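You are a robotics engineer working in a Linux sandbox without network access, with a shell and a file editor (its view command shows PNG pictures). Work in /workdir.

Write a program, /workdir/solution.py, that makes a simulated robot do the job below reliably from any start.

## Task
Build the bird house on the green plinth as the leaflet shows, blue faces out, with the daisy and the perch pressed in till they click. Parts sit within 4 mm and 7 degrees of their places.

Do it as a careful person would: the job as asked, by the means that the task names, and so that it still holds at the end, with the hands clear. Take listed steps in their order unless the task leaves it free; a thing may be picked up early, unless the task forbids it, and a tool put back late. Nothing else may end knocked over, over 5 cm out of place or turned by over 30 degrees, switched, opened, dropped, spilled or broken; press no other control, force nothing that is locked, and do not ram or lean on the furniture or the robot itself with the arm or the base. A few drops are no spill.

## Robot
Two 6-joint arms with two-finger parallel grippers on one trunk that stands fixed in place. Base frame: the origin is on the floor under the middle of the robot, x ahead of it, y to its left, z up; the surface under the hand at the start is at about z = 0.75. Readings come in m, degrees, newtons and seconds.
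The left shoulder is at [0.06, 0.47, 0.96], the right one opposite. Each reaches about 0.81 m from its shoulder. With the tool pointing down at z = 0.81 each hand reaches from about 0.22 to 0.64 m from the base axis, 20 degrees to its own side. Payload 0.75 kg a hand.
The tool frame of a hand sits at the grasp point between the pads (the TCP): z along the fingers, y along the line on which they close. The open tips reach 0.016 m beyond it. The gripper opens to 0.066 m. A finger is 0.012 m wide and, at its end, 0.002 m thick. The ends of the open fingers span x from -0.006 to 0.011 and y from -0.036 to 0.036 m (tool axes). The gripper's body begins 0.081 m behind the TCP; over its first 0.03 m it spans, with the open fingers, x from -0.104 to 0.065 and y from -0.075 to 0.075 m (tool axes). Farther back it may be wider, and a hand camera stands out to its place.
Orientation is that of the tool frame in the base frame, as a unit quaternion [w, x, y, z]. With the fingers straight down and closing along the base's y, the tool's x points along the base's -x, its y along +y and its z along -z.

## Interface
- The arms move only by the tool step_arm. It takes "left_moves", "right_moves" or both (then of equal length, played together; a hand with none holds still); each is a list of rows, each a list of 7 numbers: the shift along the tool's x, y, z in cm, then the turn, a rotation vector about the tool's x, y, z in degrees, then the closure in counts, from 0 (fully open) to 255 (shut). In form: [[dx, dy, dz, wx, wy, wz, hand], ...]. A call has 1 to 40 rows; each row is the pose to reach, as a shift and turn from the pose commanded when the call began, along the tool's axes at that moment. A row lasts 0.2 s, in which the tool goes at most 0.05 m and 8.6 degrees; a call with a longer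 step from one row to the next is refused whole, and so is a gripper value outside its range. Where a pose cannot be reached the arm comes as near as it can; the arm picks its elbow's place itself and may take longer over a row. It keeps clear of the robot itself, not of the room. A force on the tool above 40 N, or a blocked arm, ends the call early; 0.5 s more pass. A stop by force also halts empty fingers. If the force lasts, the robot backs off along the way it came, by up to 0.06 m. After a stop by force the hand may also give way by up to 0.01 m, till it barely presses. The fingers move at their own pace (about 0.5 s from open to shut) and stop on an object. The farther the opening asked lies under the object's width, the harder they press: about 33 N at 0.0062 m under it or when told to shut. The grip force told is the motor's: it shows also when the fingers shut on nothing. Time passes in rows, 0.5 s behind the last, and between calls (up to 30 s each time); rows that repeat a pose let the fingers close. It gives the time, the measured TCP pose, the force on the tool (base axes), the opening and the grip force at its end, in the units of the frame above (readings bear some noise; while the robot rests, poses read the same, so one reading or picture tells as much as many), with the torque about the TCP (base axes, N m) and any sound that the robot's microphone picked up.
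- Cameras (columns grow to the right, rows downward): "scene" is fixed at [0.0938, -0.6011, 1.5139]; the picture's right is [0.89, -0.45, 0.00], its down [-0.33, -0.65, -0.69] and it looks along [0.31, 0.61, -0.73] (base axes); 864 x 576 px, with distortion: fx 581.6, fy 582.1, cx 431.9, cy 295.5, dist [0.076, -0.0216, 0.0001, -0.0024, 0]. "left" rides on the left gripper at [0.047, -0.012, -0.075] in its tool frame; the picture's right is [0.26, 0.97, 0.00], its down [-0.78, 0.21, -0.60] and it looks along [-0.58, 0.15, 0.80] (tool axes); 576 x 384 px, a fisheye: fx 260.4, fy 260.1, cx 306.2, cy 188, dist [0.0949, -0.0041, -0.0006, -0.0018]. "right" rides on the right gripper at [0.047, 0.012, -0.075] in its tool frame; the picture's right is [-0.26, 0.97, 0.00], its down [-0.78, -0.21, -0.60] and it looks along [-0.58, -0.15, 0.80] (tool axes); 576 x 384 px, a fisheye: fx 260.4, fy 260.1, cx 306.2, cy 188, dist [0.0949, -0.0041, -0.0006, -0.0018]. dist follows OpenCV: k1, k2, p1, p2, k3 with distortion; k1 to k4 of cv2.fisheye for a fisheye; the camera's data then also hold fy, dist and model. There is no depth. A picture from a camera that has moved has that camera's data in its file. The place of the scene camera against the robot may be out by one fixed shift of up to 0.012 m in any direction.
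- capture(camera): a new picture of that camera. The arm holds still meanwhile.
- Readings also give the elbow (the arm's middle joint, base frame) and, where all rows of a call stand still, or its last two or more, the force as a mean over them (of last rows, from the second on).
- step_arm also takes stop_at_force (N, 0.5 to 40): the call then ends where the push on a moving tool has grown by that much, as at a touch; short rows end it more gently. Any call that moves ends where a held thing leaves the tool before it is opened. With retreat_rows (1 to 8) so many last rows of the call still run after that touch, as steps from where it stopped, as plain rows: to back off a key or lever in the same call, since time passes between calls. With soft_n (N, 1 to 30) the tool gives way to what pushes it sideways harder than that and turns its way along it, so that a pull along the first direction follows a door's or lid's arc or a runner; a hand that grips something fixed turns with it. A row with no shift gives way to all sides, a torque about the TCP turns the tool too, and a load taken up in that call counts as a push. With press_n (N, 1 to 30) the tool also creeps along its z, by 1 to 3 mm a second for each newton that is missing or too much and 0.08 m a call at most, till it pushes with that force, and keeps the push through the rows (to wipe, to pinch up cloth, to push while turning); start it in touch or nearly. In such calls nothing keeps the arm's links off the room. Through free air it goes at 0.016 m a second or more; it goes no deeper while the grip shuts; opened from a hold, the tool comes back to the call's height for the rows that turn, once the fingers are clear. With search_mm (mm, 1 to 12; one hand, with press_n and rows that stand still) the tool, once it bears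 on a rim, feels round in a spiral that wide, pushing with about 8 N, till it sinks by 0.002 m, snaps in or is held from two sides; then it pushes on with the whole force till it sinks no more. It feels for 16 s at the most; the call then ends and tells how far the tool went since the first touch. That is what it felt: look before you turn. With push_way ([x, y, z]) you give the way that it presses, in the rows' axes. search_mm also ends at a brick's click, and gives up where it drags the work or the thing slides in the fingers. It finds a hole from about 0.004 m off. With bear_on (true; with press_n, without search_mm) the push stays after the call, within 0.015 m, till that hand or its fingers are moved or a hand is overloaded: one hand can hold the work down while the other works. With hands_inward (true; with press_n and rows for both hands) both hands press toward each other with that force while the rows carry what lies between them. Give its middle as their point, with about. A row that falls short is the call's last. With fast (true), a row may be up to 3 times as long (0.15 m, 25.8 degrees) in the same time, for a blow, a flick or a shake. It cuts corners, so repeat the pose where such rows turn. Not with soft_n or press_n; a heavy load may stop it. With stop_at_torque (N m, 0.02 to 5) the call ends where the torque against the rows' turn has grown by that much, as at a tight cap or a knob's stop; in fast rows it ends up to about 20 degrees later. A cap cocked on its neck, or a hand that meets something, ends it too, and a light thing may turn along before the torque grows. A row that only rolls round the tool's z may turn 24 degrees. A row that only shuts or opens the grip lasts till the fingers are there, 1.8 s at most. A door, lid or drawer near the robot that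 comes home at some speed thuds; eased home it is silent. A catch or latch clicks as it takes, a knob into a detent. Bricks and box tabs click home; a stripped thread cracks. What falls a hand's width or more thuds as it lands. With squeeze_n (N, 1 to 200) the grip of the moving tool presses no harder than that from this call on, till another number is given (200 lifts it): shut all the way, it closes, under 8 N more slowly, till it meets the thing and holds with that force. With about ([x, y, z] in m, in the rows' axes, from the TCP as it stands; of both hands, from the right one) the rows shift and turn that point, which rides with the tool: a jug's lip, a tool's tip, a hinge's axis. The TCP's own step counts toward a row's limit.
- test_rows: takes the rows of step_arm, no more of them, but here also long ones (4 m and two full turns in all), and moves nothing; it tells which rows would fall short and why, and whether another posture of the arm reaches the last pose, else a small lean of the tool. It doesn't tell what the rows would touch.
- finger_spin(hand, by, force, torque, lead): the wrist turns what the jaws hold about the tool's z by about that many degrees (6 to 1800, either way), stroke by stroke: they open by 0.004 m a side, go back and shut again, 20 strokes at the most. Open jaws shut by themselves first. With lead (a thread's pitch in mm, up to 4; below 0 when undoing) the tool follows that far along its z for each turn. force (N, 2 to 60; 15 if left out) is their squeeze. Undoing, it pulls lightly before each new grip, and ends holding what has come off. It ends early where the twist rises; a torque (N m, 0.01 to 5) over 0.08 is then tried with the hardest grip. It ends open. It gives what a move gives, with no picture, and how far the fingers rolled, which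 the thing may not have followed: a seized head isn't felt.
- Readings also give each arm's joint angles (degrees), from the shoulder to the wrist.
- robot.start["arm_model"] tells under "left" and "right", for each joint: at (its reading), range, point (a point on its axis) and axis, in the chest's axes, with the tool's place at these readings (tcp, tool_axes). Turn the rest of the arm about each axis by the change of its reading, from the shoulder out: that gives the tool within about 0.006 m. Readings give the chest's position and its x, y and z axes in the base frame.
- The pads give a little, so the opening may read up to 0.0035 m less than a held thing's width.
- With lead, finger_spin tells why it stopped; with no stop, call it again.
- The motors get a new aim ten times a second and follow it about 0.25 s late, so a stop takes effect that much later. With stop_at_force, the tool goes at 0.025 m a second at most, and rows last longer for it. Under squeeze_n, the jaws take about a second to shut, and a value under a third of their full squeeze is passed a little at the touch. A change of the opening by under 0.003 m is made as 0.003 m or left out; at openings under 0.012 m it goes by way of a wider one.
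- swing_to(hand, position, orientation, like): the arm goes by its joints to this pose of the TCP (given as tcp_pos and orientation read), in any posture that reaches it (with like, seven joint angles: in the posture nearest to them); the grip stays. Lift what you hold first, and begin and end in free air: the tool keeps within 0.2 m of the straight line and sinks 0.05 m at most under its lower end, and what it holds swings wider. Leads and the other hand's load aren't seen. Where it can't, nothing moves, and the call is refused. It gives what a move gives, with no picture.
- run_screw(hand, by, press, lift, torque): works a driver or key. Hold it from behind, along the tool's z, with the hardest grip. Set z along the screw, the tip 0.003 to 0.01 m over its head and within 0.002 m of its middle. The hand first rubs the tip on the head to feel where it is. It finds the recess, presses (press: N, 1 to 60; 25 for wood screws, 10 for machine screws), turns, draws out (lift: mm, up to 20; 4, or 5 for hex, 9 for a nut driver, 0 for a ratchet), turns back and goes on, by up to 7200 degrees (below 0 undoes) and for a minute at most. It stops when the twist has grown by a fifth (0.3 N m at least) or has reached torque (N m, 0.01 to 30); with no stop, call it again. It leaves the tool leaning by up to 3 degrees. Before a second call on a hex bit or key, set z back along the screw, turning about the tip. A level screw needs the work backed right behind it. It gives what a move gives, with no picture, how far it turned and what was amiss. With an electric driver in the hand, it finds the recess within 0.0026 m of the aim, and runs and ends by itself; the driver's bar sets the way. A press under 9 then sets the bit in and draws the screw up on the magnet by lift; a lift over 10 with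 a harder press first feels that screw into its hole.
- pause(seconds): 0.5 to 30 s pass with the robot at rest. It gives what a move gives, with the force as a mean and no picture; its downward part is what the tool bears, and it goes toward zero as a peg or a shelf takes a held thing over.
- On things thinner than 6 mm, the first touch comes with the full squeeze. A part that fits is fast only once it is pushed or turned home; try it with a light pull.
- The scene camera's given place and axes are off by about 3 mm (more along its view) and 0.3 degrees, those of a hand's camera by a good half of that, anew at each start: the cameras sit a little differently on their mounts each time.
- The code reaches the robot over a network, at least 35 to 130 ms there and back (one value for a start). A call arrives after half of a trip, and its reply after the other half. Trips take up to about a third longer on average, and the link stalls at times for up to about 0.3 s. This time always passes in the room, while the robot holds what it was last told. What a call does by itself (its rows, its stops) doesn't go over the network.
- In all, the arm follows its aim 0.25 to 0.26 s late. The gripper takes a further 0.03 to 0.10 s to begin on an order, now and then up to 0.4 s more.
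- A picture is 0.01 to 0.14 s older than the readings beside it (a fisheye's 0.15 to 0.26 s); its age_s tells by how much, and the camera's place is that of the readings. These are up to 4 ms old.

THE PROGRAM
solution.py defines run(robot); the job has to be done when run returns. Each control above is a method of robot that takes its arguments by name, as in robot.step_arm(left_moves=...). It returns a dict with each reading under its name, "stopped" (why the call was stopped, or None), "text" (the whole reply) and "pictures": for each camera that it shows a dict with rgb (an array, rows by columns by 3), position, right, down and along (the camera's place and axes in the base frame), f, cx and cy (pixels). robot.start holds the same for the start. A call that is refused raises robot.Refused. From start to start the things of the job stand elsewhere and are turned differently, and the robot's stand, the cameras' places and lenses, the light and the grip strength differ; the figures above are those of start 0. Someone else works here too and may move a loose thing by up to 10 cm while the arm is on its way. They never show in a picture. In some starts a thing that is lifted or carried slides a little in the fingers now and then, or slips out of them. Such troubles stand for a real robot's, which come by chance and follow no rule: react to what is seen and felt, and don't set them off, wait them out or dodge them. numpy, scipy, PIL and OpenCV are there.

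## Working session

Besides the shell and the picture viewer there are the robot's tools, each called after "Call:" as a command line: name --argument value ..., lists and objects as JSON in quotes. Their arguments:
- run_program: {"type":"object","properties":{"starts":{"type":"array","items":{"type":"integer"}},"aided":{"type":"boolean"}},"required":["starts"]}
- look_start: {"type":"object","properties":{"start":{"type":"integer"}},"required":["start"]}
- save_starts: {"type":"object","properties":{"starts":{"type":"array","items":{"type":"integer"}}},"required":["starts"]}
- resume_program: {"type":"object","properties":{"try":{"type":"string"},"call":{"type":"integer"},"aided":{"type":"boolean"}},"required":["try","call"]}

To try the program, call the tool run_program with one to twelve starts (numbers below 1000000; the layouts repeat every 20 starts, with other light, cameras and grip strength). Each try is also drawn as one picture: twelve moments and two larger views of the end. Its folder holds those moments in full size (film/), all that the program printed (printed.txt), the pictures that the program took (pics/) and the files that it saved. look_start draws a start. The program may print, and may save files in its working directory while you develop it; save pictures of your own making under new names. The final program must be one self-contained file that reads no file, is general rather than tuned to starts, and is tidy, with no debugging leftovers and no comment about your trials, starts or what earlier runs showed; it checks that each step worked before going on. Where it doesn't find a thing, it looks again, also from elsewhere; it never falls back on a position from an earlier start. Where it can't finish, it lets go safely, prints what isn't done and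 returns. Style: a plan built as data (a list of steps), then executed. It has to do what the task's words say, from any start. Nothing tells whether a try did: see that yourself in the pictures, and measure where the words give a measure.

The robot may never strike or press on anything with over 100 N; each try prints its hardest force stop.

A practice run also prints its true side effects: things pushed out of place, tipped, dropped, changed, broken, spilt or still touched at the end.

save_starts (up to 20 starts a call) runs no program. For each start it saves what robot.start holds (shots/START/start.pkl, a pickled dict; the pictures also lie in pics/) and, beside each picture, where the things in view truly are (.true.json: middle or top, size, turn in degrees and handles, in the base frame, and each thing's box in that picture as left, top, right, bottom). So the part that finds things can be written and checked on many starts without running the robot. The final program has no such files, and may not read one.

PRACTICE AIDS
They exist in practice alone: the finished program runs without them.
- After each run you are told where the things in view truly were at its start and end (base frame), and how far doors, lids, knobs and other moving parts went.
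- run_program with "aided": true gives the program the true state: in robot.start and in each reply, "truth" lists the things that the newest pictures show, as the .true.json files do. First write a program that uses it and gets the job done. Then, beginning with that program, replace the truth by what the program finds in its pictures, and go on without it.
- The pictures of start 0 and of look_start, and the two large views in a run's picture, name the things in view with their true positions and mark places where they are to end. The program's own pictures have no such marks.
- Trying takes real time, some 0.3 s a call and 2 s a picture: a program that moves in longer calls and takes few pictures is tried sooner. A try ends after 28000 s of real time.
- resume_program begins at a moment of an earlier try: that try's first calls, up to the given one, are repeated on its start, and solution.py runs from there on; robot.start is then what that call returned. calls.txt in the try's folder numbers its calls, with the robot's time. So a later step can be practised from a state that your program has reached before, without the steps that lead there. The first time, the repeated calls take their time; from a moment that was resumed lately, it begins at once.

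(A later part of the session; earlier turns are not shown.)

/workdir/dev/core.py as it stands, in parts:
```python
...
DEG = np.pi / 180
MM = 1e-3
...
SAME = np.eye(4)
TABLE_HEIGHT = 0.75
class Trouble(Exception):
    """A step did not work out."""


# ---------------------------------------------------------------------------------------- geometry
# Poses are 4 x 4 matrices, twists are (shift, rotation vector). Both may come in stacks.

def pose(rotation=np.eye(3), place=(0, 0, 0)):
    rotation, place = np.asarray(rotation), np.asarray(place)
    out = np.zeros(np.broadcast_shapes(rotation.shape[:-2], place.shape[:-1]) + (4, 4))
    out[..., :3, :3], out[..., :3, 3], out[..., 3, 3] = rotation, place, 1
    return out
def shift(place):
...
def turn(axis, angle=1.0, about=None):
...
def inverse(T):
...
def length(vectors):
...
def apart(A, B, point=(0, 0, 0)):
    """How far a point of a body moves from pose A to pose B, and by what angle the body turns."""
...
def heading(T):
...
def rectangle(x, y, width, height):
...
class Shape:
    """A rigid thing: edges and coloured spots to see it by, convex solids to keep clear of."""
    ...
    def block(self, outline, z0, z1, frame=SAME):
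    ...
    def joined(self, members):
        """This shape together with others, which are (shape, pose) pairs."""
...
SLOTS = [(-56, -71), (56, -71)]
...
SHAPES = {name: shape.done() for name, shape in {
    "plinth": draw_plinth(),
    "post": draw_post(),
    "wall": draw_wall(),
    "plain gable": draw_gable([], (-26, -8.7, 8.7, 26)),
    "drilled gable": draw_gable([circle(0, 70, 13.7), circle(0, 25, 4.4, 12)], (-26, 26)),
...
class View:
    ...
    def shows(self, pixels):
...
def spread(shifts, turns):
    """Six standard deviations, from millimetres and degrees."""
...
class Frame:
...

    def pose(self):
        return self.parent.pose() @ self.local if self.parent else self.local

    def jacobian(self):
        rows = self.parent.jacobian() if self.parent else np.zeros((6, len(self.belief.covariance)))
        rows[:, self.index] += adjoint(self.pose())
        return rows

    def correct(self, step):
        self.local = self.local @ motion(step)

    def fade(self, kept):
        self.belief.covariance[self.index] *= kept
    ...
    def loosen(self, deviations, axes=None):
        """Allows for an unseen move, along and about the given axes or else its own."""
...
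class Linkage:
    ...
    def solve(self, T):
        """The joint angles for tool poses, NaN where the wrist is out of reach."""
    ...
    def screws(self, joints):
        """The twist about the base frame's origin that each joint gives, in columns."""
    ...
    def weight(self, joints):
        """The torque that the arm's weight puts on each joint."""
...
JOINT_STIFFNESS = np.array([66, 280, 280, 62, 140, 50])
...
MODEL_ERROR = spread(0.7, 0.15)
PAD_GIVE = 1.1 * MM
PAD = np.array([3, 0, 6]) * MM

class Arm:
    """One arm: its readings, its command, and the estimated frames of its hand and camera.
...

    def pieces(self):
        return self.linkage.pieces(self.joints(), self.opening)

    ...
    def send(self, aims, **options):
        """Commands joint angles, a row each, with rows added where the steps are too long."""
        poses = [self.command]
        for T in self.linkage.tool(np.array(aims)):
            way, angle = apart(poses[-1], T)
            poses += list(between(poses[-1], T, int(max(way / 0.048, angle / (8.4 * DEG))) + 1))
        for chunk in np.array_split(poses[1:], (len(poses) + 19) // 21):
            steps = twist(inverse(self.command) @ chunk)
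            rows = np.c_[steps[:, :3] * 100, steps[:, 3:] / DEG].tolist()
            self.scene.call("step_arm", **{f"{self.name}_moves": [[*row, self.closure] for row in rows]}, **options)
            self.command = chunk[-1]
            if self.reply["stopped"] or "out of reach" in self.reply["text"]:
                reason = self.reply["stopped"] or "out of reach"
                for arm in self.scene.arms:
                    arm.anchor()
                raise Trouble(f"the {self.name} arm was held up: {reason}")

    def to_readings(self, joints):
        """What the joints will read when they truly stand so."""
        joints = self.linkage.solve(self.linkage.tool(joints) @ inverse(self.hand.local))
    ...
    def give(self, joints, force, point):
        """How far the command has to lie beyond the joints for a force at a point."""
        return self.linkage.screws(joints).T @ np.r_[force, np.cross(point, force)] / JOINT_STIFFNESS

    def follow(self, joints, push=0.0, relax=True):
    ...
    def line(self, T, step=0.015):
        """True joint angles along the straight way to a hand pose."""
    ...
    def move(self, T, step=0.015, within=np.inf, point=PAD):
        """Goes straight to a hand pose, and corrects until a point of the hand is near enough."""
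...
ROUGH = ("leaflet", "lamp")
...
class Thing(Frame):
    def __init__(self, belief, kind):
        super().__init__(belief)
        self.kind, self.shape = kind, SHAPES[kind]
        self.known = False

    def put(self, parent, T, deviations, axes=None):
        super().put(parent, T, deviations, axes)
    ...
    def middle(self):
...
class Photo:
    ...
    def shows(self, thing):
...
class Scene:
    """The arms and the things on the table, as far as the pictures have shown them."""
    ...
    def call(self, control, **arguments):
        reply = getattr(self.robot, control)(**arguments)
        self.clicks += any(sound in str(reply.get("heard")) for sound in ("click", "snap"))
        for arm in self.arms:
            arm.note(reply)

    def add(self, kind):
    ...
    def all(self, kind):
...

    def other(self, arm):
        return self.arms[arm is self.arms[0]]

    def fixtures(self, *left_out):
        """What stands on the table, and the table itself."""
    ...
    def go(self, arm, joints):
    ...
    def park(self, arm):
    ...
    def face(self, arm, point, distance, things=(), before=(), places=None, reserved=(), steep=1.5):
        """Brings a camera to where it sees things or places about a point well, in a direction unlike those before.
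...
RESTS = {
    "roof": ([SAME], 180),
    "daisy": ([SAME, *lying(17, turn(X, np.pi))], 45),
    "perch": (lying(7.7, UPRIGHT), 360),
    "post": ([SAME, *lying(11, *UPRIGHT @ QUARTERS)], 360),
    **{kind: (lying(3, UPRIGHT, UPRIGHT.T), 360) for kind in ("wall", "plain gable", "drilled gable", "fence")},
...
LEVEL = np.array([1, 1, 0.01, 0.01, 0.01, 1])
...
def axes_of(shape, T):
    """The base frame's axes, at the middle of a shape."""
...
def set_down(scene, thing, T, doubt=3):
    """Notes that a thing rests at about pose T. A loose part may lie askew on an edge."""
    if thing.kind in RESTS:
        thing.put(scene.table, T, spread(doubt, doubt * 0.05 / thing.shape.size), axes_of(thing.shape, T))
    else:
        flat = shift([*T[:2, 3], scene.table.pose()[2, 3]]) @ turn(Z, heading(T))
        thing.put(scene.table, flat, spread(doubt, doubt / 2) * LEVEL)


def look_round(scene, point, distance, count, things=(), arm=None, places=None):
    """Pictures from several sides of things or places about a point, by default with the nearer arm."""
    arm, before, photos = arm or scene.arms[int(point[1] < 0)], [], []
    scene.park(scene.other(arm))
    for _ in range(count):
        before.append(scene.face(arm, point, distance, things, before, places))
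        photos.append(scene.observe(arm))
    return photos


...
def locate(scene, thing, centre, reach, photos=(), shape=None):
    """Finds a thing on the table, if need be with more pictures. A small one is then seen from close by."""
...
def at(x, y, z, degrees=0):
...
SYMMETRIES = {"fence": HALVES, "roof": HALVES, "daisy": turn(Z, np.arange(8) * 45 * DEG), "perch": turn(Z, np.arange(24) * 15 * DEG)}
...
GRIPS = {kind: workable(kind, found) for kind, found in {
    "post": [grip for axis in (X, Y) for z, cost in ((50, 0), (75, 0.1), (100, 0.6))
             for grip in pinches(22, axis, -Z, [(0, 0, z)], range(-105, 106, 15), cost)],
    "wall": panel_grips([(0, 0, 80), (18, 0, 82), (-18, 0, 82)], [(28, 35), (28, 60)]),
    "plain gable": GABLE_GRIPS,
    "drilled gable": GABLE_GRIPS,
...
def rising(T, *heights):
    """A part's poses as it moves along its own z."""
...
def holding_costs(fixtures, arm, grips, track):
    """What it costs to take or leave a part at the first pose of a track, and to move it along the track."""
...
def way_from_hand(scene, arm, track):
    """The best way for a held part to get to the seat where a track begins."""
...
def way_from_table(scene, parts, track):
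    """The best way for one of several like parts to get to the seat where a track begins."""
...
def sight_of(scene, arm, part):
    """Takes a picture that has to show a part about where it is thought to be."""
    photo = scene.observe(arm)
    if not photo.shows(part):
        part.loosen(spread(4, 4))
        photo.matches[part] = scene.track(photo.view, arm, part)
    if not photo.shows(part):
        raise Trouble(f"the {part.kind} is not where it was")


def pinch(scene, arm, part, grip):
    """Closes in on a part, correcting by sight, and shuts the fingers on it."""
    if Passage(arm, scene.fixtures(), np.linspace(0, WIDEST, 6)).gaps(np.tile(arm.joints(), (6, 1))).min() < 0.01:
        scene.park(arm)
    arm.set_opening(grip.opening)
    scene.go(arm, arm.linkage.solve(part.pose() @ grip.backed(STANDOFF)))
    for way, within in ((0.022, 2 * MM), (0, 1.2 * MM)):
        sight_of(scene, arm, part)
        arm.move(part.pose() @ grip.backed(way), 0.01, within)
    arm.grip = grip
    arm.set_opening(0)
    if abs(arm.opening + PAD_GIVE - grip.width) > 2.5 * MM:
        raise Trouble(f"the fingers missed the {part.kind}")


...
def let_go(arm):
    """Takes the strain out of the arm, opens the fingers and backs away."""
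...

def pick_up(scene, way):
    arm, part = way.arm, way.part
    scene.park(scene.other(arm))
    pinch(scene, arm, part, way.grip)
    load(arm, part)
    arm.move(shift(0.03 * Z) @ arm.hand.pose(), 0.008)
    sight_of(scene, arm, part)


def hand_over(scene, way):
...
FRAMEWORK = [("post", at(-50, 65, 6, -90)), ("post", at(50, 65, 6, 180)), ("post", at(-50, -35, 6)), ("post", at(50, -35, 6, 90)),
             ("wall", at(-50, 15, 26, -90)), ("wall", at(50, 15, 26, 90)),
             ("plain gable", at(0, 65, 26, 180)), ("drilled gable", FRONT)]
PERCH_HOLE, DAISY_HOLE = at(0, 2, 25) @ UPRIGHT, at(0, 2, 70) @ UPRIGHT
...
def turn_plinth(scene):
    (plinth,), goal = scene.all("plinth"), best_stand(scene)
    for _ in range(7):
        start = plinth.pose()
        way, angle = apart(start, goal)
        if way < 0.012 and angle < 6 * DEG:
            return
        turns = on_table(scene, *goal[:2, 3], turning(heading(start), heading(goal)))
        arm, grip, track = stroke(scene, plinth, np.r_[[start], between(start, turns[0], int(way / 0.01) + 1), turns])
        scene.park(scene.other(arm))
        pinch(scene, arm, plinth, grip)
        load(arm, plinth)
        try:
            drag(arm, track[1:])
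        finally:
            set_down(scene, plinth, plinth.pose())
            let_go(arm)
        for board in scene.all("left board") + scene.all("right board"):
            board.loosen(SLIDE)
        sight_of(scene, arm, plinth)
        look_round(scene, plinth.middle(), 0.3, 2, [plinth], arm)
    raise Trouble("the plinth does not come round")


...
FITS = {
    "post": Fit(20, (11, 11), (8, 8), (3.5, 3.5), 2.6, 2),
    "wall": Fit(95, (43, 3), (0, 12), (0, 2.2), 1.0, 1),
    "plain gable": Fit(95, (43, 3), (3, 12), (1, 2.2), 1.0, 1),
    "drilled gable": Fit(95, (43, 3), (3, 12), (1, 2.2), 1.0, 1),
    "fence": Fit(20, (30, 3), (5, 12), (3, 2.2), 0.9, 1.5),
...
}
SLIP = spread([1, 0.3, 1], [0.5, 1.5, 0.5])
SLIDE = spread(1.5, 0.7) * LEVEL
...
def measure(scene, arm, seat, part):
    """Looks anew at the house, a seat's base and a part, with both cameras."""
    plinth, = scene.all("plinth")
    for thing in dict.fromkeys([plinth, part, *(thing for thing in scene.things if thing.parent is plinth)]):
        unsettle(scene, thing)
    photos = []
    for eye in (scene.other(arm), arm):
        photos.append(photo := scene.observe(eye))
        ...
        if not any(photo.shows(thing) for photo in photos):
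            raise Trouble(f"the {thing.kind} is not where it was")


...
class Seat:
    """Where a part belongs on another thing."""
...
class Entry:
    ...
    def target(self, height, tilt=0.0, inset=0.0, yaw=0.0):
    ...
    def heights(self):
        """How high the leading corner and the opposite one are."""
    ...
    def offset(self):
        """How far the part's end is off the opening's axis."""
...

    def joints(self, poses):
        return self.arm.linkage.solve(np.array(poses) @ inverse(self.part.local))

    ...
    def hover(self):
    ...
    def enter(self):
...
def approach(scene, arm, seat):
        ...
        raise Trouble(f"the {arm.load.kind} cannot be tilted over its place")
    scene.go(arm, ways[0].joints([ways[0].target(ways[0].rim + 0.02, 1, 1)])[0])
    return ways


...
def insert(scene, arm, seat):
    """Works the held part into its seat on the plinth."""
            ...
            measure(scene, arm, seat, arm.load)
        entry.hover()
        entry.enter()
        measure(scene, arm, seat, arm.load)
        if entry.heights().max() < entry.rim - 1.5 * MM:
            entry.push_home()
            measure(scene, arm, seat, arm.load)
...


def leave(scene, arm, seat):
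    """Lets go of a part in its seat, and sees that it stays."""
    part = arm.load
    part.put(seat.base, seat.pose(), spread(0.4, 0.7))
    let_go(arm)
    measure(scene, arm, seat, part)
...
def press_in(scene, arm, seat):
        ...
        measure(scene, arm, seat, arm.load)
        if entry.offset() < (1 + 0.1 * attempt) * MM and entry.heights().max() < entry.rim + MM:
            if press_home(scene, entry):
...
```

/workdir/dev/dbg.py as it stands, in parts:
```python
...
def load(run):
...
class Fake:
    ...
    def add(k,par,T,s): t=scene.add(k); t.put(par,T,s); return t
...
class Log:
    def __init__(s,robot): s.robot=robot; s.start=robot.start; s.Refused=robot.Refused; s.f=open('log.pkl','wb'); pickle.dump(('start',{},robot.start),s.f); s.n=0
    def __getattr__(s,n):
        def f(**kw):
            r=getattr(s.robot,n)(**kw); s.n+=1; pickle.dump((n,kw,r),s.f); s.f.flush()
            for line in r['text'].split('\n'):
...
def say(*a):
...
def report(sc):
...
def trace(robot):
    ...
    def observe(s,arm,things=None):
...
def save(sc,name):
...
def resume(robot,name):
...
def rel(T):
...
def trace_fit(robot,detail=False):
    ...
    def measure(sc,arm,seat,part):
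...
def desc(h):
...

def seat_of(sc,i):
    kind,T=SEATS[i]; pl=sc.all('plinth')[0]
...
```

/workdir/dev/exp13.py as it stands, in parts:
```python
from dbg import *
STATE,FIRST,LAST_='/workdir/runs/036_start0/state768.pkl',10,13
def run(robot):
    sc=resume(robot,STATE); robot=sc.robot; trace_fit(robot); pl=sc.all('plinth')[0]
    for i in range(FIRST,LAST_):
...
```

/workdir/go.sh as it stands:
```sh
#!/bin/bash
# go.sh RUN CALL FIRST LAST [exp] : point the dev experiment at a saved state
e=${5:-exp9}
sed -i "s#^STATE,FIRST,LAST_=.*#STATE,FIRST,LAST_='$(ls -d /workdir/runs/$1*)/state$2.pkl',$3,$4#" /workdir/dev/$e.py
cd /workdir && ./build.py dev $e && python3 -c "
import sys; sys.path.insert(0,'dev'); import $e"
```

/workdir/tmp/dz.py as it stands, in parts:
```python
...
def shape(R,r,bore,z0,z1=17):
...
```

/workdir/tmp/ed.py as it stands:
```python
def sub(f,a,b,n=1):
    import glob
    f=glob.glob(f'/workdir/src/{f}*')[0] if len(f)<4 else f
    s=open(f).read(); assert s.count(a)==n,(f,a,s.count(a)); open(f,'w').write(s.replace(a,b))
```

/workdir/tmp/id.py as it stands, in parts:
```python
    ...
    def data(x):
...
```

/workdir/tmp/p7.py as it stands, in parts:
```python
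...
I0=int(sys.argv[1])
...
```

View /workdir/tmp/a.jpg

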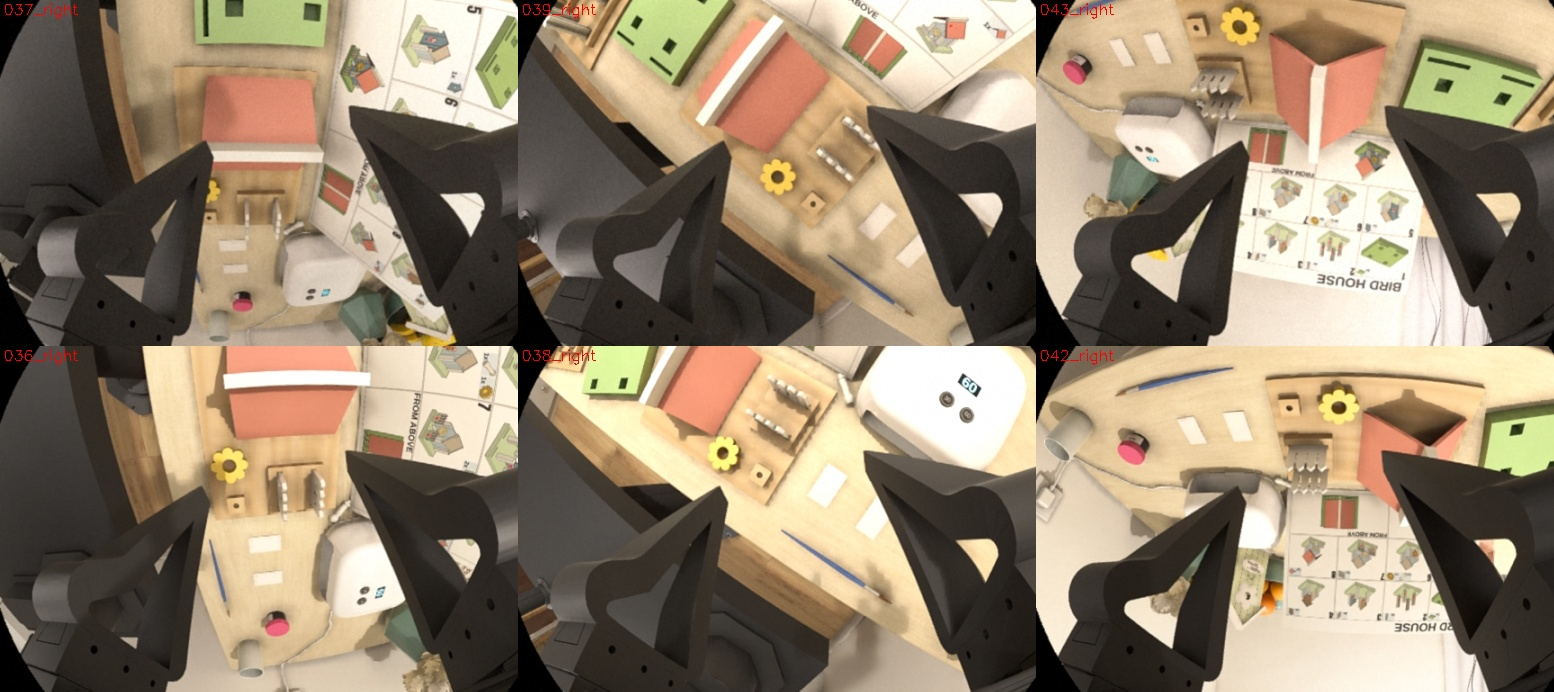

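```bash
cd /workdir && python3 - <<'E'
import sys; sys.path.insert(0,'tmp')
from ed import sub
sub('00','''    """A step did not work out."""
''','''    """A step did not work out."""


class Missing(Trouble):
    """A thing does not show where it was thought to be."""

    def __init__(self, thing):
        super().__init__(f"the {thing.kind} is not where it was")
        self.thing = thing
''')
sub('60','''        return self.linkage.screws(joints).T @ np.r_[force, np.cross(point, force)] / JOINT_STIFFNESS
''','''        give = self.linkage.screws(joints).T @ np.r_[force, np.cross(point, force)] / JOINT_STIFFNESS
        most = LONGEST_LEAD / max(0.56, length((point - self.linkage.shoulder)[:2]))
        return give.clip(-most, most)
''')
sub('60','PAD_GIVE = 1.1 * MM\n','LONGEST_LEAD = 0.064\nPAD_GIVE = 1.1 * MM\n')
sub('60','''                raise Trouble(f"the {self.name} arm was held up: {reason}")
''','''                raise Trouble(f"the {self.name} arm was held up: {reason}")
            if self.load and self.empty():
                raise Trouble(f"the {self.load.kind} slipped out of the fingers")
''')
sub('60','''    def pieces(self):
''','''    def empty(self):
        return self.opening < 2 * MM

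    def pieces(self):
''')
sub('70','''        reply = getattr(self.robot, control)(**arguments)
''','''        try:
            reply = getattr(self.robot, control)(**arguments)
        except self.robot.Refused as refusal:
            raise Trouble(f"the robot refused a move: {refusal}") from refusal
''')
sub('70','''    def other(self, arm):''','''    def riders(self, base):
        """The things that sit in another, or in one of those."""
        near = [thing for thing in self.things if thing.parent is base]
        return near + [rider for thing in near for rider in self.riders(thing)]

    def other(self, arm):''')
sub('72','''    if thing.kind in RESTS:
        thing.put(''','''    if thing.shape.round:
        T = T @ turn(Z, np.arctan2(-T[2, 0], T[2, 1]))
    if thing.kind in RESTS:
        thing.put(''')
sub('78','''        raise Trouble(f"the {part.kind} is not where it was")''','''        raise Missing(part)''')
sub('78','''        raise Trouble(f"the fingers missed the {part.kind}")''','''        raise Missing(part)''')
sub('78','''def pick_up(scene, way):
    arm, part = way.arm, way.part
    scene.park(scene.other(arm))
    pinch(scene, arm, part, way.grip)
    load(arm, part)
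    arm.move(shift(0.03 * Z) @ arm.hand.pose(), 0.008)
    sight_of(scene, arm, part)
''','''def take(scene, arm, part, grip):
    scene.park(scene.other(arm))
    pinch(scene, arm, part, grip)
    part.origin = part.pose()
    load(arm, part)


def pick_up(scene, way):
    take(scene, way.arm, way.part, way.grip)
    way.arm.move(shift(0.03 * Z) @ way.arm.hand.pose(), 0.008)
    sight_of(scene, way.arm, way.part)
''')
sub('70','''        self.known = False

    def put''','''        self.known, self.origin = False, None

    def put''')
sub('79','''        scene.park(scene.other(arm))
        pinch(scene, arm, plinth, grip)
        load(arm, plinth)
''','''        take(scene, arm, plinth, grip)
''')
sub('79','''        for board in scene.all("left board") + scene.all("right board"):
            board.loosen(SLIDE)
''','''        for thing in scene.riders(scene.table):
            if thing.parent is scene.table:
                thing.loosen(SLIDE, axes_of(thing.shape, thing.pose()))
''')
sub('80','''            raise Trouble(f"the {thing.kind} is not where it was")''','''            raise Missing(thing)''')
sub('80','''    def pose(self):
        return self.base.pose() @ self.local

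''','''    def pose(self):
        return self.base.pose() @ self.local

    def error(self, part):
        """How far a part's middle is from its place here, and by what angle it is turned."""
        T = self.pose()
        if part.shape.round or part.kind == "daisy":
            return apart(T, part.pose())[0], length(T[:3, 2] - part.pose()[:3, 2])
        ways, angles = apart(T @ SYMMETRIES.get(part.kind, SAME[None]), part.pose(), part.shape.middle)
        return ways[angles.argmin()], angles.min()

''')
sub('80','''    def joints(self, poses):''','''    def inside(self):
        return self.heights().max() < self.rim - 1.5 * MM and self.offset() < 6 * MM

    def joints(self, poses):''')
sub('80','''    scene.go(arm, ways[0].joints([ways[0].target(ways[0].rim + 0.02, 1, 1)])[0])
''','''    if ways[0].offset() > 0.012 or ways[0].heights().min() > ways[0].rim + 0.03:
        scene.go(arm, ways[0].joints([ways[0].target(ways[0].rim + 0.02, 1, 1)])[0])
''')
sub('80','''        entry.hover()
        entry.enter()
        measure(scene, arm, seat, arm.load)
        if entry.heights().max() < entry.rim - 1.5 * MM:
''','''        if attempt or not entry.inside():
            entry.hover()
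            entry.enter()
            measure(scene, arm, seat, arm.load)
        if entry.inside():
''')
sub('80','''    part.put(seat.base, seat.pose(), spread(0.4, 0.7))
''','''    part.put(seat.base, seat.pose() if part.kind in SNAPPING else part.pose(), spread(0.6, 1))
''')
sub('80','''SLIP = spread(''','''SNAPPING = ("perch", "daisy")
SLIP = spread(''')
sub('80','''if part.shape.round or part.kind == "daisy":''','''if part.kind in SNAPPING:''')
sub('82','''        if entry.offset() < (1 + 0.1 * attempt) * MM and entry.heights().max() < entry.rim + MM:''',
'''        if entry.inside() or (entry.offset() < (1 + 0.1 * attempt) * MM and entry.heights().max() < entry.rim + MM):''')
E
cat > src/85_recovery.py <<'E'
# ------------------------------------------------------------------------------------ after a mishap

def is_there(scene, thing):
    """Whether a thing shows near its place, seen from several sides."""
    thing.loosen(spread(2, 2) * (1 if thing.kind in RESTS else LEVEL))
    photos = look_round(scene, thing.middle(), 0.12 + 1.5 * thing.shape.size, 3, [thing])
    return sum(photo.shows(thing) for photo in photos) >= 2


def hunt(scene, thing, centre, reach):
    """Searches for a thing, with all that sits in it, and keeps the arms above wherever it may be."""
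    riders = scene.riders(thing)
    laden = thing.shape.joined([(rider.shape, inverse(thing.pose()) @ rider.pose()) for rider in riders])
    side = 2 * (reach + thing.shape.size) / MM
    room = Shape(500).block(rectangle(*centre[:2] / MM, side, side), 0, 10 + laden.skin[:, 2].max() / MM).done()
    scene.unseen = [(room, scene.table.pose())]
    for rider in riders:
        rider.known = False
    try:
        locate(scene, thing, centre, reach, shape=laden)
    finally:
        scene.unseen = []
    for rider in riders:
        rider.known = True


def find_again(scene, thing):
    """Finds a thing that has been moved, alone or with what it sits in."""
    if isinstance(thing.parent, Thing):
        find_again(scene, thing.parent)
    if not (thing.known and is_there(scene, thing)):
        hunt(scene, thing, thing.middle(), 0.13)


def find_in_hand(scene, arm):
    """Looks from all sides at a part that has slid in the fingers."""
    part, before = arm.load, []
    for doubt in (3, 6, 10):
        part.loosen(doubt * SLIP * [1, 1, 1, 1, 2, 1], arm.hand.pose() @ shift(PAD))
        before.append(scene.face(scene.other(arm), part.middle(), 0.1 + part.shape.size, [part], before, steep=0))
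        if all([scene.observe(eye).shows(part) for eye in (scene.other(arm), arm)]):
            return


def recover(scene, trouble):
    """Frees the hands of what they should not hold, and finds what has moved or fallen."""
    for arm in scene.arms:
        if arm.load and arm.empty():
            part, arm.load, arm.grip = arm.load, None, None
            part.put(scene.table, part.pose(), spread(1, 1))
            part.known = False
        elif arm.grip and not arm.load:
            let_go(arm)
    lost = [trouble.thing] if isinstance(trouble, Missing) else []
    for thing in dict.fromkeys(lost + [thing for thing in scene.things if not thing.known and thing.kind not in ROUGH]):
        holders = [arm for arm in scene.arms if arm.load is thing]
        if holders:
            find_in_hand(scene, holders[0])
        else:
            find_again(scene, thing)


def stand_back(scene):
    """Puts down what is still held, where it was taken from if that can be reached, and draws both hands away."""
    for arm in scene.arms:
        if arm.load:
            with suppress(Trouble):
                scene.go(arm, arm.linkage.solve(shift(0.03 * Z) @ arm.load.origin @ inverse(arm.load.local)))
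            with suppress(Trouble):
                arm.send(arm.line(shift((TABLE_HEIGHT - arm.load.middle()[2]) * Z) @ arm.hand.pose()), stop_at_force=8)
        with suppress(Trouble):
            if arm.grip:
                let_go(arm)
    for arm in scene.arms * 2:
        with suppress(Trouble):
            scene.park(arm)
E
cat > src/90_plan.py <<'E'
# ------------------------------------------------------------------------------------------ the job

@dataclass(eq=False)
class Chore:
    """A step that prepares the work."""
    name: str
    work: object

    def holds(self, scene):
        return True

    def do(self, scene):
        self.work(scene)


@dataclass(eq=False)
class Mount:
    """A step that brings a part of some kind to its place on a base, by some way of fitting."""
    kind: str
    base: str
    place: np.ndarray
    fitting: object

    @property
    def name(self):
        return f"fit a {self.kind} to the {self.base}"

    def seat(self, scene):
        return Seat(scene.all(self.base)[0], self.place)

    def occupant(self, scene, way, angle):
        """The part that is in the seat, within a distance and an angle."""
        seat = self.seat(scene)
        parts = [part for part in scene.all(self.kind) if part.known and part.parent is seat.base]
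        return next((part for part in parts if np.less(seat.error(part), (way, angle)).all()), None)

    def holds(self, scene):
        return self.occupant(scene, 3.2 * MM, 5.5 * DEG) is not None

    def fetch(self, scene, track):
        """Gets a part into the hand that will fit it."""
        part = self.occupant(scene, FITS[self.kind].depth * MM + 0.01, 12 * DEG)
        if part:
            costs = [holding_costs(scene.fixtures(part), arm, GRIPS[self.kind], part.pose()[None]) for arm in scene.arms]
            side, *index = np.unravel_index(np.argmin(costs + GRIPS[self.kind].cost), np.shape(costs))
            take(scene, scene.arms[side], part, GRIPS[self.kind][tuple(index)])
        elif not any(arm.load for arm in scene.arms):
            fitted = [step.occupant(scene, 0.02, 12 * DEG) for step in PLAN if isinstance(step, Mount)]
            way = way_from_table(scene, [part for part in scene.all(self.kind) if part not in fitted], track)
            if way.part is None:
                raise Trouble(f"no hand can take the {self.kind}")
            pick_up(scene, way)
        for _ in range(5):
            way = way_from_hand(scene, next(arm for arm in scene.arms if arm.load), track)
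            if way.next_grip is None:
                return way
            hand_over(scene, way)
        raise Trouble(f"the hands find no grip that suits the {self.kind}")

    def do(self, scene):
        seat, depth = self.seat(scene), FITS[self.kind].depth * MM
        way = self.fetch(scene, rising(seat.pose(), 0, depth / 2, depth + 0.012))
        seat.local = seat.local @ way.symmetry
        self.fitting(scene, way.arm, seat)
        leave(scene, way.arm, seat)


PLAN = [
    Chore("find the parts", survey),
    Chore("turn the plinth", turn_plinth),
    *(Mount(kind, "plinth", place, insert) for kind, place in FRAMEWORK),
    Mount("perch", "drilled gable", PERCH_HOLE, press_in),
    Mount("daisy", "drilled gable", DAISY_HOLE, press_in),
    *(Mount("fence", "plinth", at(*slot, 6), insert) for slot in SLOTS),
    Mount("roof", "plinth", at(0, 15, 108.5), insert),
]
TRIES = 6


def execute(scene, done):
    """Works through the plan. A step is tried anew if it fails, or if its part is later seen out of place."""
    tries = dict.fromkeys(PLAN, 0)
    while left := [step for step in PLAN if step not in done or not step.holds(scene)]:
        held = [arm.load.kind for arm in scene.arms if arm.load]
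        step = next((step for step in left if getattr(step, "kind", None) in held), left[0])
        if tries[step] == TRIES:
            return
        tries[step] += 1
        try:
            step.do(scene)
            done.add(step)
        except Trouble as trouble:
            print(f"{step.name}: {trouble}")
            for _ in range(3):
                try:
                    recover(scene, trouble)
                    break
                except Trouble as again:
                    print(f"while recovering: {again}")


def run(robot):
    scene, done = Scene(robot), set()
    try:
        execute(scene, done)
    finally:
        stand_back(scene)
    left = [step.name for step in PLAN if step not in done or not step.holds(scene)]
    print(f"Not done: {'; '.join(left)}." if left else "The bird house is built.")
E
python3 - <<'E'
import sys; sys.path.insert(0,'/workdir/tmp')
from ed import sub
s=open('/workdir/dev/dbg.py').read()
s=s[:s.index('def seat_of')]
s+='''
def instrument(robot,sc,done):
    """full-run logging: steps, ways, troubles, truth moves, friction data, saved states"""
    trace_fit(robot); T0=time.time()
    def stamp(): return f'[{robot.n}] {time.time()-T0:.0f}s'
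    def keep(): sc.done=[PLAN.index(s) for s in done]; save(sc,f'state{robot.n}.pkl')
    for C in (Chore,Mount):
        def do(s,scene,o=C.do):
            keep(); i=PLAN.index(s); say(f'=== {stamp()} step {i} {s.name}')
            if i>=STOP[0]: raise SystemExit
            try: o(s,scene)
            except Trouble as e: say(f'!!! {stamp()}',e); raise
            if i==0: report(scene)
            if i>1:
                p=s.occupant(scene,.05,1); w,a=s.seat(scene).error(p) if p else (9,9); say(f'  final {w*1e3:.1f}mm {a/DEG:.1f}deg', '' if s.holds(scene) else 'OFF')
        C.do=do
    def wrap(name,after=None,before=None):
        o=getattr(core,name)
        def f(*a,**k):
            t=time.time()
            if before: say(f'  {stamp()} {name}',before(*a))
            try: r=o(*a,**k)
            except Trouble as e: say(f'  {stamp()} {name} failed:',e); raise
            if after: say(f'  {stamp()} {name} ({time.time()-t:.0f}s)',after(r,*a))
            return r
        setattr(core,name,f)
    way=lambda w,*a: f'{w.cost:.1f} '+(f'{w.arm.name} {desc(w.grip)} > {w.next_grip and desc(w.next_grip)}' if w.arm else '')
    wrap('way_from_table',way); wrap('way_from_hand',way)
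    wrap('best_stand',lambda T,*a:f'{T[:2,3].round(3)} {heading(T)/DEG:.0f}')
    wrap('stroke',lambda r,*a:f'{r[0].name} {desc(r[1])} {r[2][0][:2,3].round(3)} {heading(r[2][0])/DEG:.0f} -> {r[2][-1][:2,3].round(3)} {heading(r[2][-1])/DEG:.0f}')
    wrap('pick_up',lambda r,sc,w:rel(w.grip.pose@w.part.local)+f' w{w.arm.opening*1e3:.1f}')
    wrap('hand_over',lambda r,sc,w:rel(w.next_grip.pose@w.part.local)+f' w{sc.other(w.arm).opening*1e3:.1f}')
    wrap('hunt',lambda r,sc,t,*a:(t.middle()*1e3).round(),lambda sc,t,c,*a:f'{t.kind} {(c*1e3).round()}')
    wrap('is_there',lambda r,sc,t:f'{t.kind} {r}'); wrap('find_in_hand',lambda r,sc,a:rel(a.grip.pose@a.load.local))
    rc=core.recover
    def recover(scene,e): keep(); say(f'  {stamp()} recover'); rc(scene,e)
    core.recover=recover
    fo=Arm.follow; F=open('follow.pkl','wb')
    def follow(s,joints,push=0.0,relax=True):
        q0=s.linkage.read.copy(); tr=s.trim.copy(); left=fo(s,joints,push,relax)
        if relax: pickle.dump((robot.n,s.name,q0,s.to_readings(joints),left,tr,s.linkage.weight(s.linkage.read),s.load and s.load.kind,getattr(s,'aims',None)),F); F.flush()
        return left
    Arm.follow=follow
    se=Arm.send
    def send(s,aims,**k): s.aims=np.array(aims); se(s,aims,**k)
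    Arm.send=send
    last={}
    def truth(r):
        for t in r.get('truth') or []:
            if 'centre' not in t: continue
            c=np.array(t['centre']); L=last.setdefault(t['name'],[])
            if not any(length(c-p)<.006 for p in L):
                kinds=[k for k in SHAPES if k.split()[-1] in t['name']]
                mine=[th for th in sc.things if th.kind in kinds and th.known]
                if mine and not any(length(th.middle()-c)<.022 for th in mine): say(f'  [{robot.n}] TRUTH',t['name'],(c*1e3).round(),t.get('yaw'),t.get('tilt'))
                L.append(c); del L[:-8]
    robot.hook=truth
STOP=[99]
def whole(robot,state=None,stop=99):
    STOP[0]=stop
    if state: sc=resume(robot,state); robot=sc.robot; done={PLAN[i] for i in sc.done}
    else: robot=Log(robot); trace(robot); sc=Scene(robot); done=set()
    instrument(robot,sc,done)
    try: execute(sc,done)
    except SystemExit: return
    stand_back(sc)
    left=[PLAN.index(s) for s in PLAN if s not in done or not s.holds(sc)]; say('LEFT',left); print('left',left)
    for s in PLAN[2:]:
        p=s.occupant(sc,.05,1)
        if p: w,a=s.seat(sc).error(p); say(f'  {s.kind} {w*1e3:.1f}mm {a/DEG:.1f}deg')
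'''
s=s.replace("s.n+=1; pickle.dump((n,kw,r),s.f); s.f.flush()","s.n+=1; pickle.dump((n,kw,{**r,'pictures':{}}),s.f); s.f.flush(); s.hook(r)")
s=s.replace("s.Refused=robot.Refused;","s.Refused=robot.Refused; s.hook=lambda r:0;")
open('/workdir/dev/dbg.py','w').write(s)
open('/workdir/dev/full.py','w').write('''from dbg import *
STATE,STOP_=None,99
def run(robot): whole(robot,STATE,STOP_)
''')
open('/workdir/go.sh','w').write('''#!/bin/bash
# go.sh [STOP]  |  go.sh RUNDIRPREFIX CALL [STOP] : whole run from the start / from a saved state, stopping before step STOP
if [ -z "$2" ]; then v="None,${1:-99}"; else v="'$(ls -d /workdir/runs/$1*)/state$2.pkl',${3:-99}"; fi
sed -i "s#^STATE,STOP_=.*#STATE,STOP_=$v#" /workdir/dev/full.py
cd /workdir && ./build.py dev full && python3 -c "
import sys; sys.path.insert(0,'dev'); import full"
''')
E
du -sh runs; df -h /workdir | tail -1; ./go.sh 2
```

```text
3.3G	runs
/dev/vda        252G  6.0G   76G   8% /
2251 lines
```

```bash
cd /workdir && python3 - <<'E'
import sys; sys.path.insert(0,'tmp')
from ed import sub
sub('80','part.put(seat.base, seat.pose() if part.kind in SNAPPING else part.pose(), spread(0.6, 1))','part.put(seat.base, seat.pose(), spread(0.4, 0.7))')
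sub('79','''        for thing in scene.riders(scene.table):
''','''        for thing in scene.things:
''')
E
./go.sh 2
```

```text
2251 lines
```

Call:
run_program --starts '[2,3,4,17]' --aided true

```text
start 2: the program ran to its end; ended at 288 s after 130 calls; force stops 0; side effects: none; picture: runs/038_start2/film.png
truly, at the start (base frame, m): bird house plinth middle [0.402, 0.054, 0.763], turned 110.0 degrees; grooved post middle [0.368, 0.31, 0.82], turned -79.0 degrees; grooved post middle [0.447, 0.325, 0.82], turned 11.0 degrees; grooved post middle [0.38, 0.246, 0.82], turned -79.0 degrees; grooved post middle [0.459, 0.261, 0.82], turned -169.0 degrees; side wall middle [0.314, 0.422, 0.81], turned -79.0 degrees; side wall middle [0.361, 0.431, 0.81], turned -79.0 degrees; drilled gable middle [0.412, 0.44, 0.841], turned -79.0 degrees; plain gable middle [0.456, 0.449, 0.841], turned -79.0 degrees; picket fence middle [0.42, -0.335, 0.792], turned -90.0 degrees; picket fence middle [0.473, -0.335, 0.792], turned -90.0 degrees; pitched roof middle [0.435, -0.175, 0.809], turned -90.0 degrees; daisy ring middle [0.347, -0.287, 0.767], turned -90.0 degrees; perch peg middle [0.53, -0.392, 0.758], turned 141.0 degrees; parts board middle [0.415, -0.235, 0.761], turned -90.0 degrees; leaflet middle [0.649, -0.184, 0.883], turned -91.0 degrees
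truly, at the end (base frame, m): bird house plinth middle [0.372, 0.049, 0.763], turned -13.0 degrees; grooved post middle [0.368, 0.31, 0.82], turned -79.0 degrees; grooved post middle [0.447, 0.325, 0.82], turned 11.0 degrees; grooved post middle [0.38, 0.246, 0.82], turned -79.0 degrees; grooved post middle [0.459, 0.261, 0.82], turned -169.0 degrees; side wall middle [0.314, 0.422, 0.81], turned -79.0 degrees; side wall middle [0.361, 0.431, 0.81], turned -79.0 degrees; drilled gable middle [0.412, 0.44, 0.841], turned -79.0 degrees; plain gable middle [0.456, 0.449, 0.841], turned -79.0 degrees; picket fence middle [0.42, -0.335, 0.792], turned -90.0 degrees; picket fence middle [0.473, -0.335, 0.792], turned -90.0 degrees; pitched roof middle [0.435, -0.175, 0.809], turned -90.0 degrees; daisy ring middle [0.347, -0.287, 0.767], turned -90.0 degrees; perch peg middle [0.53, -0.392, 0.758], turned 141.0 degrees; art brush middle [0.29, -0.54, 0.755], turned -90.0 degrees; gel swatch tile middle [0.39, -0.45, 0.751], turned -90.0 degrees
truly, parts that move: thirty second key slides from 0 (shut) to 2 (open) mm: -0 at the start, -0 to -0 on the way, -0 at the end; sixty second key slides from 0 (shut) to 2 (open) mm: -0 at the start, -0 to -0 on the way, -0 at the end

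start 3: the program ran to its end; ended at 368 s after 151 calls; force stops 0; side effects: none; picture: runs/038_start3/film.png
truly, at the start (base frame, m): bird house plinth middle [0.495, 0.05, 0.763], turned -90.0 degrees; grooved post middle [0.417, 0.276, 0.82], turned -87.0 degrees; grooved post middle [0.497, 0.281, 0.82], turned 3.0 degrees; grooved post middle [0.421, 0.211, 0.82], turned -87.0 degrees; grooved post middle [0.501, 0.216, 0.82], turned -177.0 degrees; side wall middle [0.378, 0.394, 0.81], turned -87.0 degrees; side wall middle [0.426, 0.397, 0.81], turned -87.0 degrees; drilled gable middle [0.478, 0.4, 0.841], turned -87.0 degrees; plain gable middle [0.523, 0.403, 0.841], turned -87.0 degrees; picket fence middle [0.482, -0.338, 0.792], turned -91.0 degrees; picket fence middle [0.535, -0.339, 0.792], turned -91.0 degrees; pitched roof middle [0.434, -0.167, 0.809], turned -106.0 degrees; daisy ring middle [0.439, -0.306, 0.767], turned 177.0 degrees; perch peg middle [0.451, -0.359, 0.767], turned 3.0 degrees; medium paper leaf middle [0.605, 0.65, 0.752], its own corners [[0.597, 0.687, 0.751], [0.585, 0.641, 0.758], [0.617, 0.622, 0.753], [0.625, 0.657, 0.758]], 100% lying open; parts board middle [0.479, -0.238, 0.761], turned -91.0 degrees
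truly, at the end (base frame, m): bird house plinth middle [0.469, 0.045, 0.763], turned -70.0 degrees; grooved post middle [0.417, 0.276, 0.82], turned -87.0 degrees; grooved post middle [0.497, 0.281, 0.82], turned 3.0 degrees; grooved post middle [0.421, 0.211, 0.82], turned -87.0 degrees; grooved post middle [0.501, 0.216, 0.82], turned -177.0 degrees; side wall middle [0.378, 0.394, 0.81], turned -87.0 degrees; side wall middle [0.426, 0.397, 0.81], turned -87.0 degrees; drilled gable middle [0.478, 0.4, 0.841], turned -87.0 degrees; plain gable middle [0.523, 0.403, 0.841], turned -87.0 degrees; picket fence middle [0.482, -0.338, 0.792], turned -91.0 degrees; picket fence middle [0.535, -0.339, 0.792], turned -91.0 degrees; pitched roof middle [0.434, -0.167, 0.809], turned -106.0 degrees; daisy ring middle [0.439, -0.306, 0.767], turned 177.0 degrees; perch peg middle [0.451, -0.359, 0.767], turned 3.0 degrees; parts board middle [0.455, 0.318, 0.765], turned -87.0 degrees; parts board middle [0.479, -0.238, 0.761], turned -91.0 degrees
truly, parts that move: thirty second key slides from 0 (shut) to 2 (open) mm: -0 at the start, -0 to -0 on the way, -0 at the end; sixty second key slides from 0 (shut) to 2 (open) mm: -0 at the start, -0 to -0 on the way, -0 at the end

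start 4: the program ran to its end; ended at 292 s after 130 calls; force stops 0; side effects: none; picture: runs/038_start4/film.png
truly, at the start (base frame, m): bird house plinth middle [0.395, -0.1, 0.763], turned -90.0 degrees; grooved post middle [0.284, 0.142, 0.82], turned -92.0 degrees; grooved post middle [0.364, 0.139, 0.82], turned -2.0 degrees; grooved post middle [0.282, 0.077, 0.82], turned -92.0 degrees; grooved post middle [0.362, 0.074, 0.82], turned 178.0 degrees; side wall middle [0.255, 0.263, 0.81], turned -92.0 degrees; side wall middle [0.303, 0.261, 0.81], turned -92.0 degrees; drilled gable middle [0.355, 0.259, 0.841], turned -92.0 degrees; plain gable middle [0.401, 0.258, 0.841], turned -92.0 degrees; picket fence middle [0.373, -0.479, 0.792], turned -92.0 degrees; picket fence middle [0.426, -0.481, 0.792], turned -92.0 degrees; pitched roof middle [0.394, -0.319, 0.809], turned -92.0 degrees; daisy ring middle [0.302, -0.428, 0.767], turned -92.0 degrees; perch peg middle [0.471, -0.546, 0.758], turned -51.0 degrees; leaflet middle [0.602, -0.322, 0.883], turned -91.0 degrees; parts board middle [0.372, -0.379, 0.761], turned -92.0 degrees
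truly, at the end (base frame, m): bird house plinth middle [0.371, -0.097, 0.763], turned -27.0 degrees; grooved post middle [0.284, 0.142, 0.82], turned -92.0 degrees; grooved post middle [0.364, 0.139, 0.82], turned -2.0 degrees; grooved post middle [0.282, 0.077, 0.82], turned -92.0 degrees; grooved post middle [0.362, 0.074, 0.82], turned 178.0 degrees; side wall middle [0.255, 0.263, 0.81], turned -92.0 degrees; side wall middle [0.303, 0.261, 0.81], turned -92.0 degrees; drilled gable middle [0.355, 0.259, 0.841], turned -92.0 degrees; plain gable middle [0.4, 0.258, 0.841], turned -92.0 degrees; picket fence middle [0.373, -0.479, 0.792], turned -92.0 degrees; picket fence middle [0.426, -0.481, 0.792], turned -92.0 degrees; pitched roof middle [0.394, -0.319, 0.809], turned -92.0 degrees; daisy ring middle [0.302, -0.428, 0.767], turned -92.0 degrees; perch peg middle [0.471, -0.546, 0.758], turned -51.0 degrees; parts board middle [0.325, 0.18, 0.765], turned -92.0 degrees; medium paper leaf middle [0.505, 0.5, 0.752], its own corners [[0.497, 0.536, 0.751], [0.485, 0.491, 0.758], [0.517, 0.472, 0.753], [0.526, 0.507, 0.758]], 100% lying open
truly, parts that move: thirty second key slides from 0 (shut) to 2 (open) mm: -0 at the start, -0 to -0 on the way, -0 at the end; sixty second key slides from 0 (shut) to 2 (open) mm: -0 at the start, -0 to -0 on the way, -0 at the end

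start 17: the program ran to its end; ended at 381 s after 167 calls; force stops 0; side effects: none; picture: runs/038_start17/film.png
truly, at the start (base frame, m): bird house plinth middle [0.316, -0.023, 0.763], turned -91.0 degrees; grooved post middle [0.301, 0.253, 0.82], turned -93.0 degrees; grooved post middle [0.38, 0.248, 0.82], turned -3.0 degrees; grooved post middle [0.297, 0.188, 0.82], turned -93.0 degrees; grooved post middle [0.377, 0.184, 0.82], turned 177.0 degrees; side wall middle [0.274, 0.374, 0.81], turned -93.0 degrees; side wall middle [0.322, 0.372, 0.81], turned -93.0 degrees; drilled gable middle [0.374, 0.369, 0.841], turned -93.0 degrees; plain gable middle [0.419, 0.367, 0.841], turned -93.0 degrees; picket fence middle [0.37, -0.385, 0.792], turned -90.0 degrees; picket fence middle [0.423, -0.385, 0.792], turned -90.0 degrees; pitched roof middle [0.385, -0.225, 0.809], turned -90.0 degrees; daisy ring middle [0.297, -0.337, 0.767], turned -90.0 degrees; perch peg middle [0.45, -0.393, 0.767], turned 175.0 degrees; parts board middle [0.365, -0.285, 0.761], turned -90.0 degrees; leaflet middle [0.589, -0.15, 0.883], turned -90.0 degrees
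truly, at the end (base frame, m): bird house plinth middle [0.354, 0.007, 0.763], turned -4.0 degrees; grooved post middle [0.301, 0.253, 0.82], turned -93.0 degrees; grooved post middle [0.38, 0.248, 0.82], turned -3.0 degrees; grooved post middle [0.297, 0.188, 0.82], turned -93.0 degrees; grooved post middle [0.377, 0.184, 0.82], turned 177.0 degrees; side wall middle [0.274, 0.374, 0.81], turned -93.0 degrees; side wall middle [0.322, 0.372, 0.81], turned -93.0 degrees; drilled gable middle [0.374, 0.369, 0.841], turned -93.0 degrees; plain gable middle [0.419, 0.367, 0.841], turned -93.0 degrees; picket fence middle [0.37, -0.385, 0.792], turned -90.0 degrees; picket fence middle [0.423, -0.385, 0.792], turned -90.0 degrees; pitched roof middle [0.385, -0.225, 0.809], turned -90.0 degrees; daisy ring middle [0.297, -0.337, 0.767], turned -90.0 degrees; perch peg middle [0.45, -0.393, 0.767], turned 175.0 degrees; leaflet middle [0.589, -0.15, 0.883], turned -90.0 degrees; parts board middle [0.365, -0.285, 0.761], turned -90.0 degrees
truly, parts that move: thirty second key slides from 0 (shut) to 2 (open) mm: -0 at the start, -0 to -0 on the way, -0 at the end; sixty second key slides from 0 (shut) to 2 (open) mm: -0 at the start, -0 to -0 on the way, -0 at the end
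```

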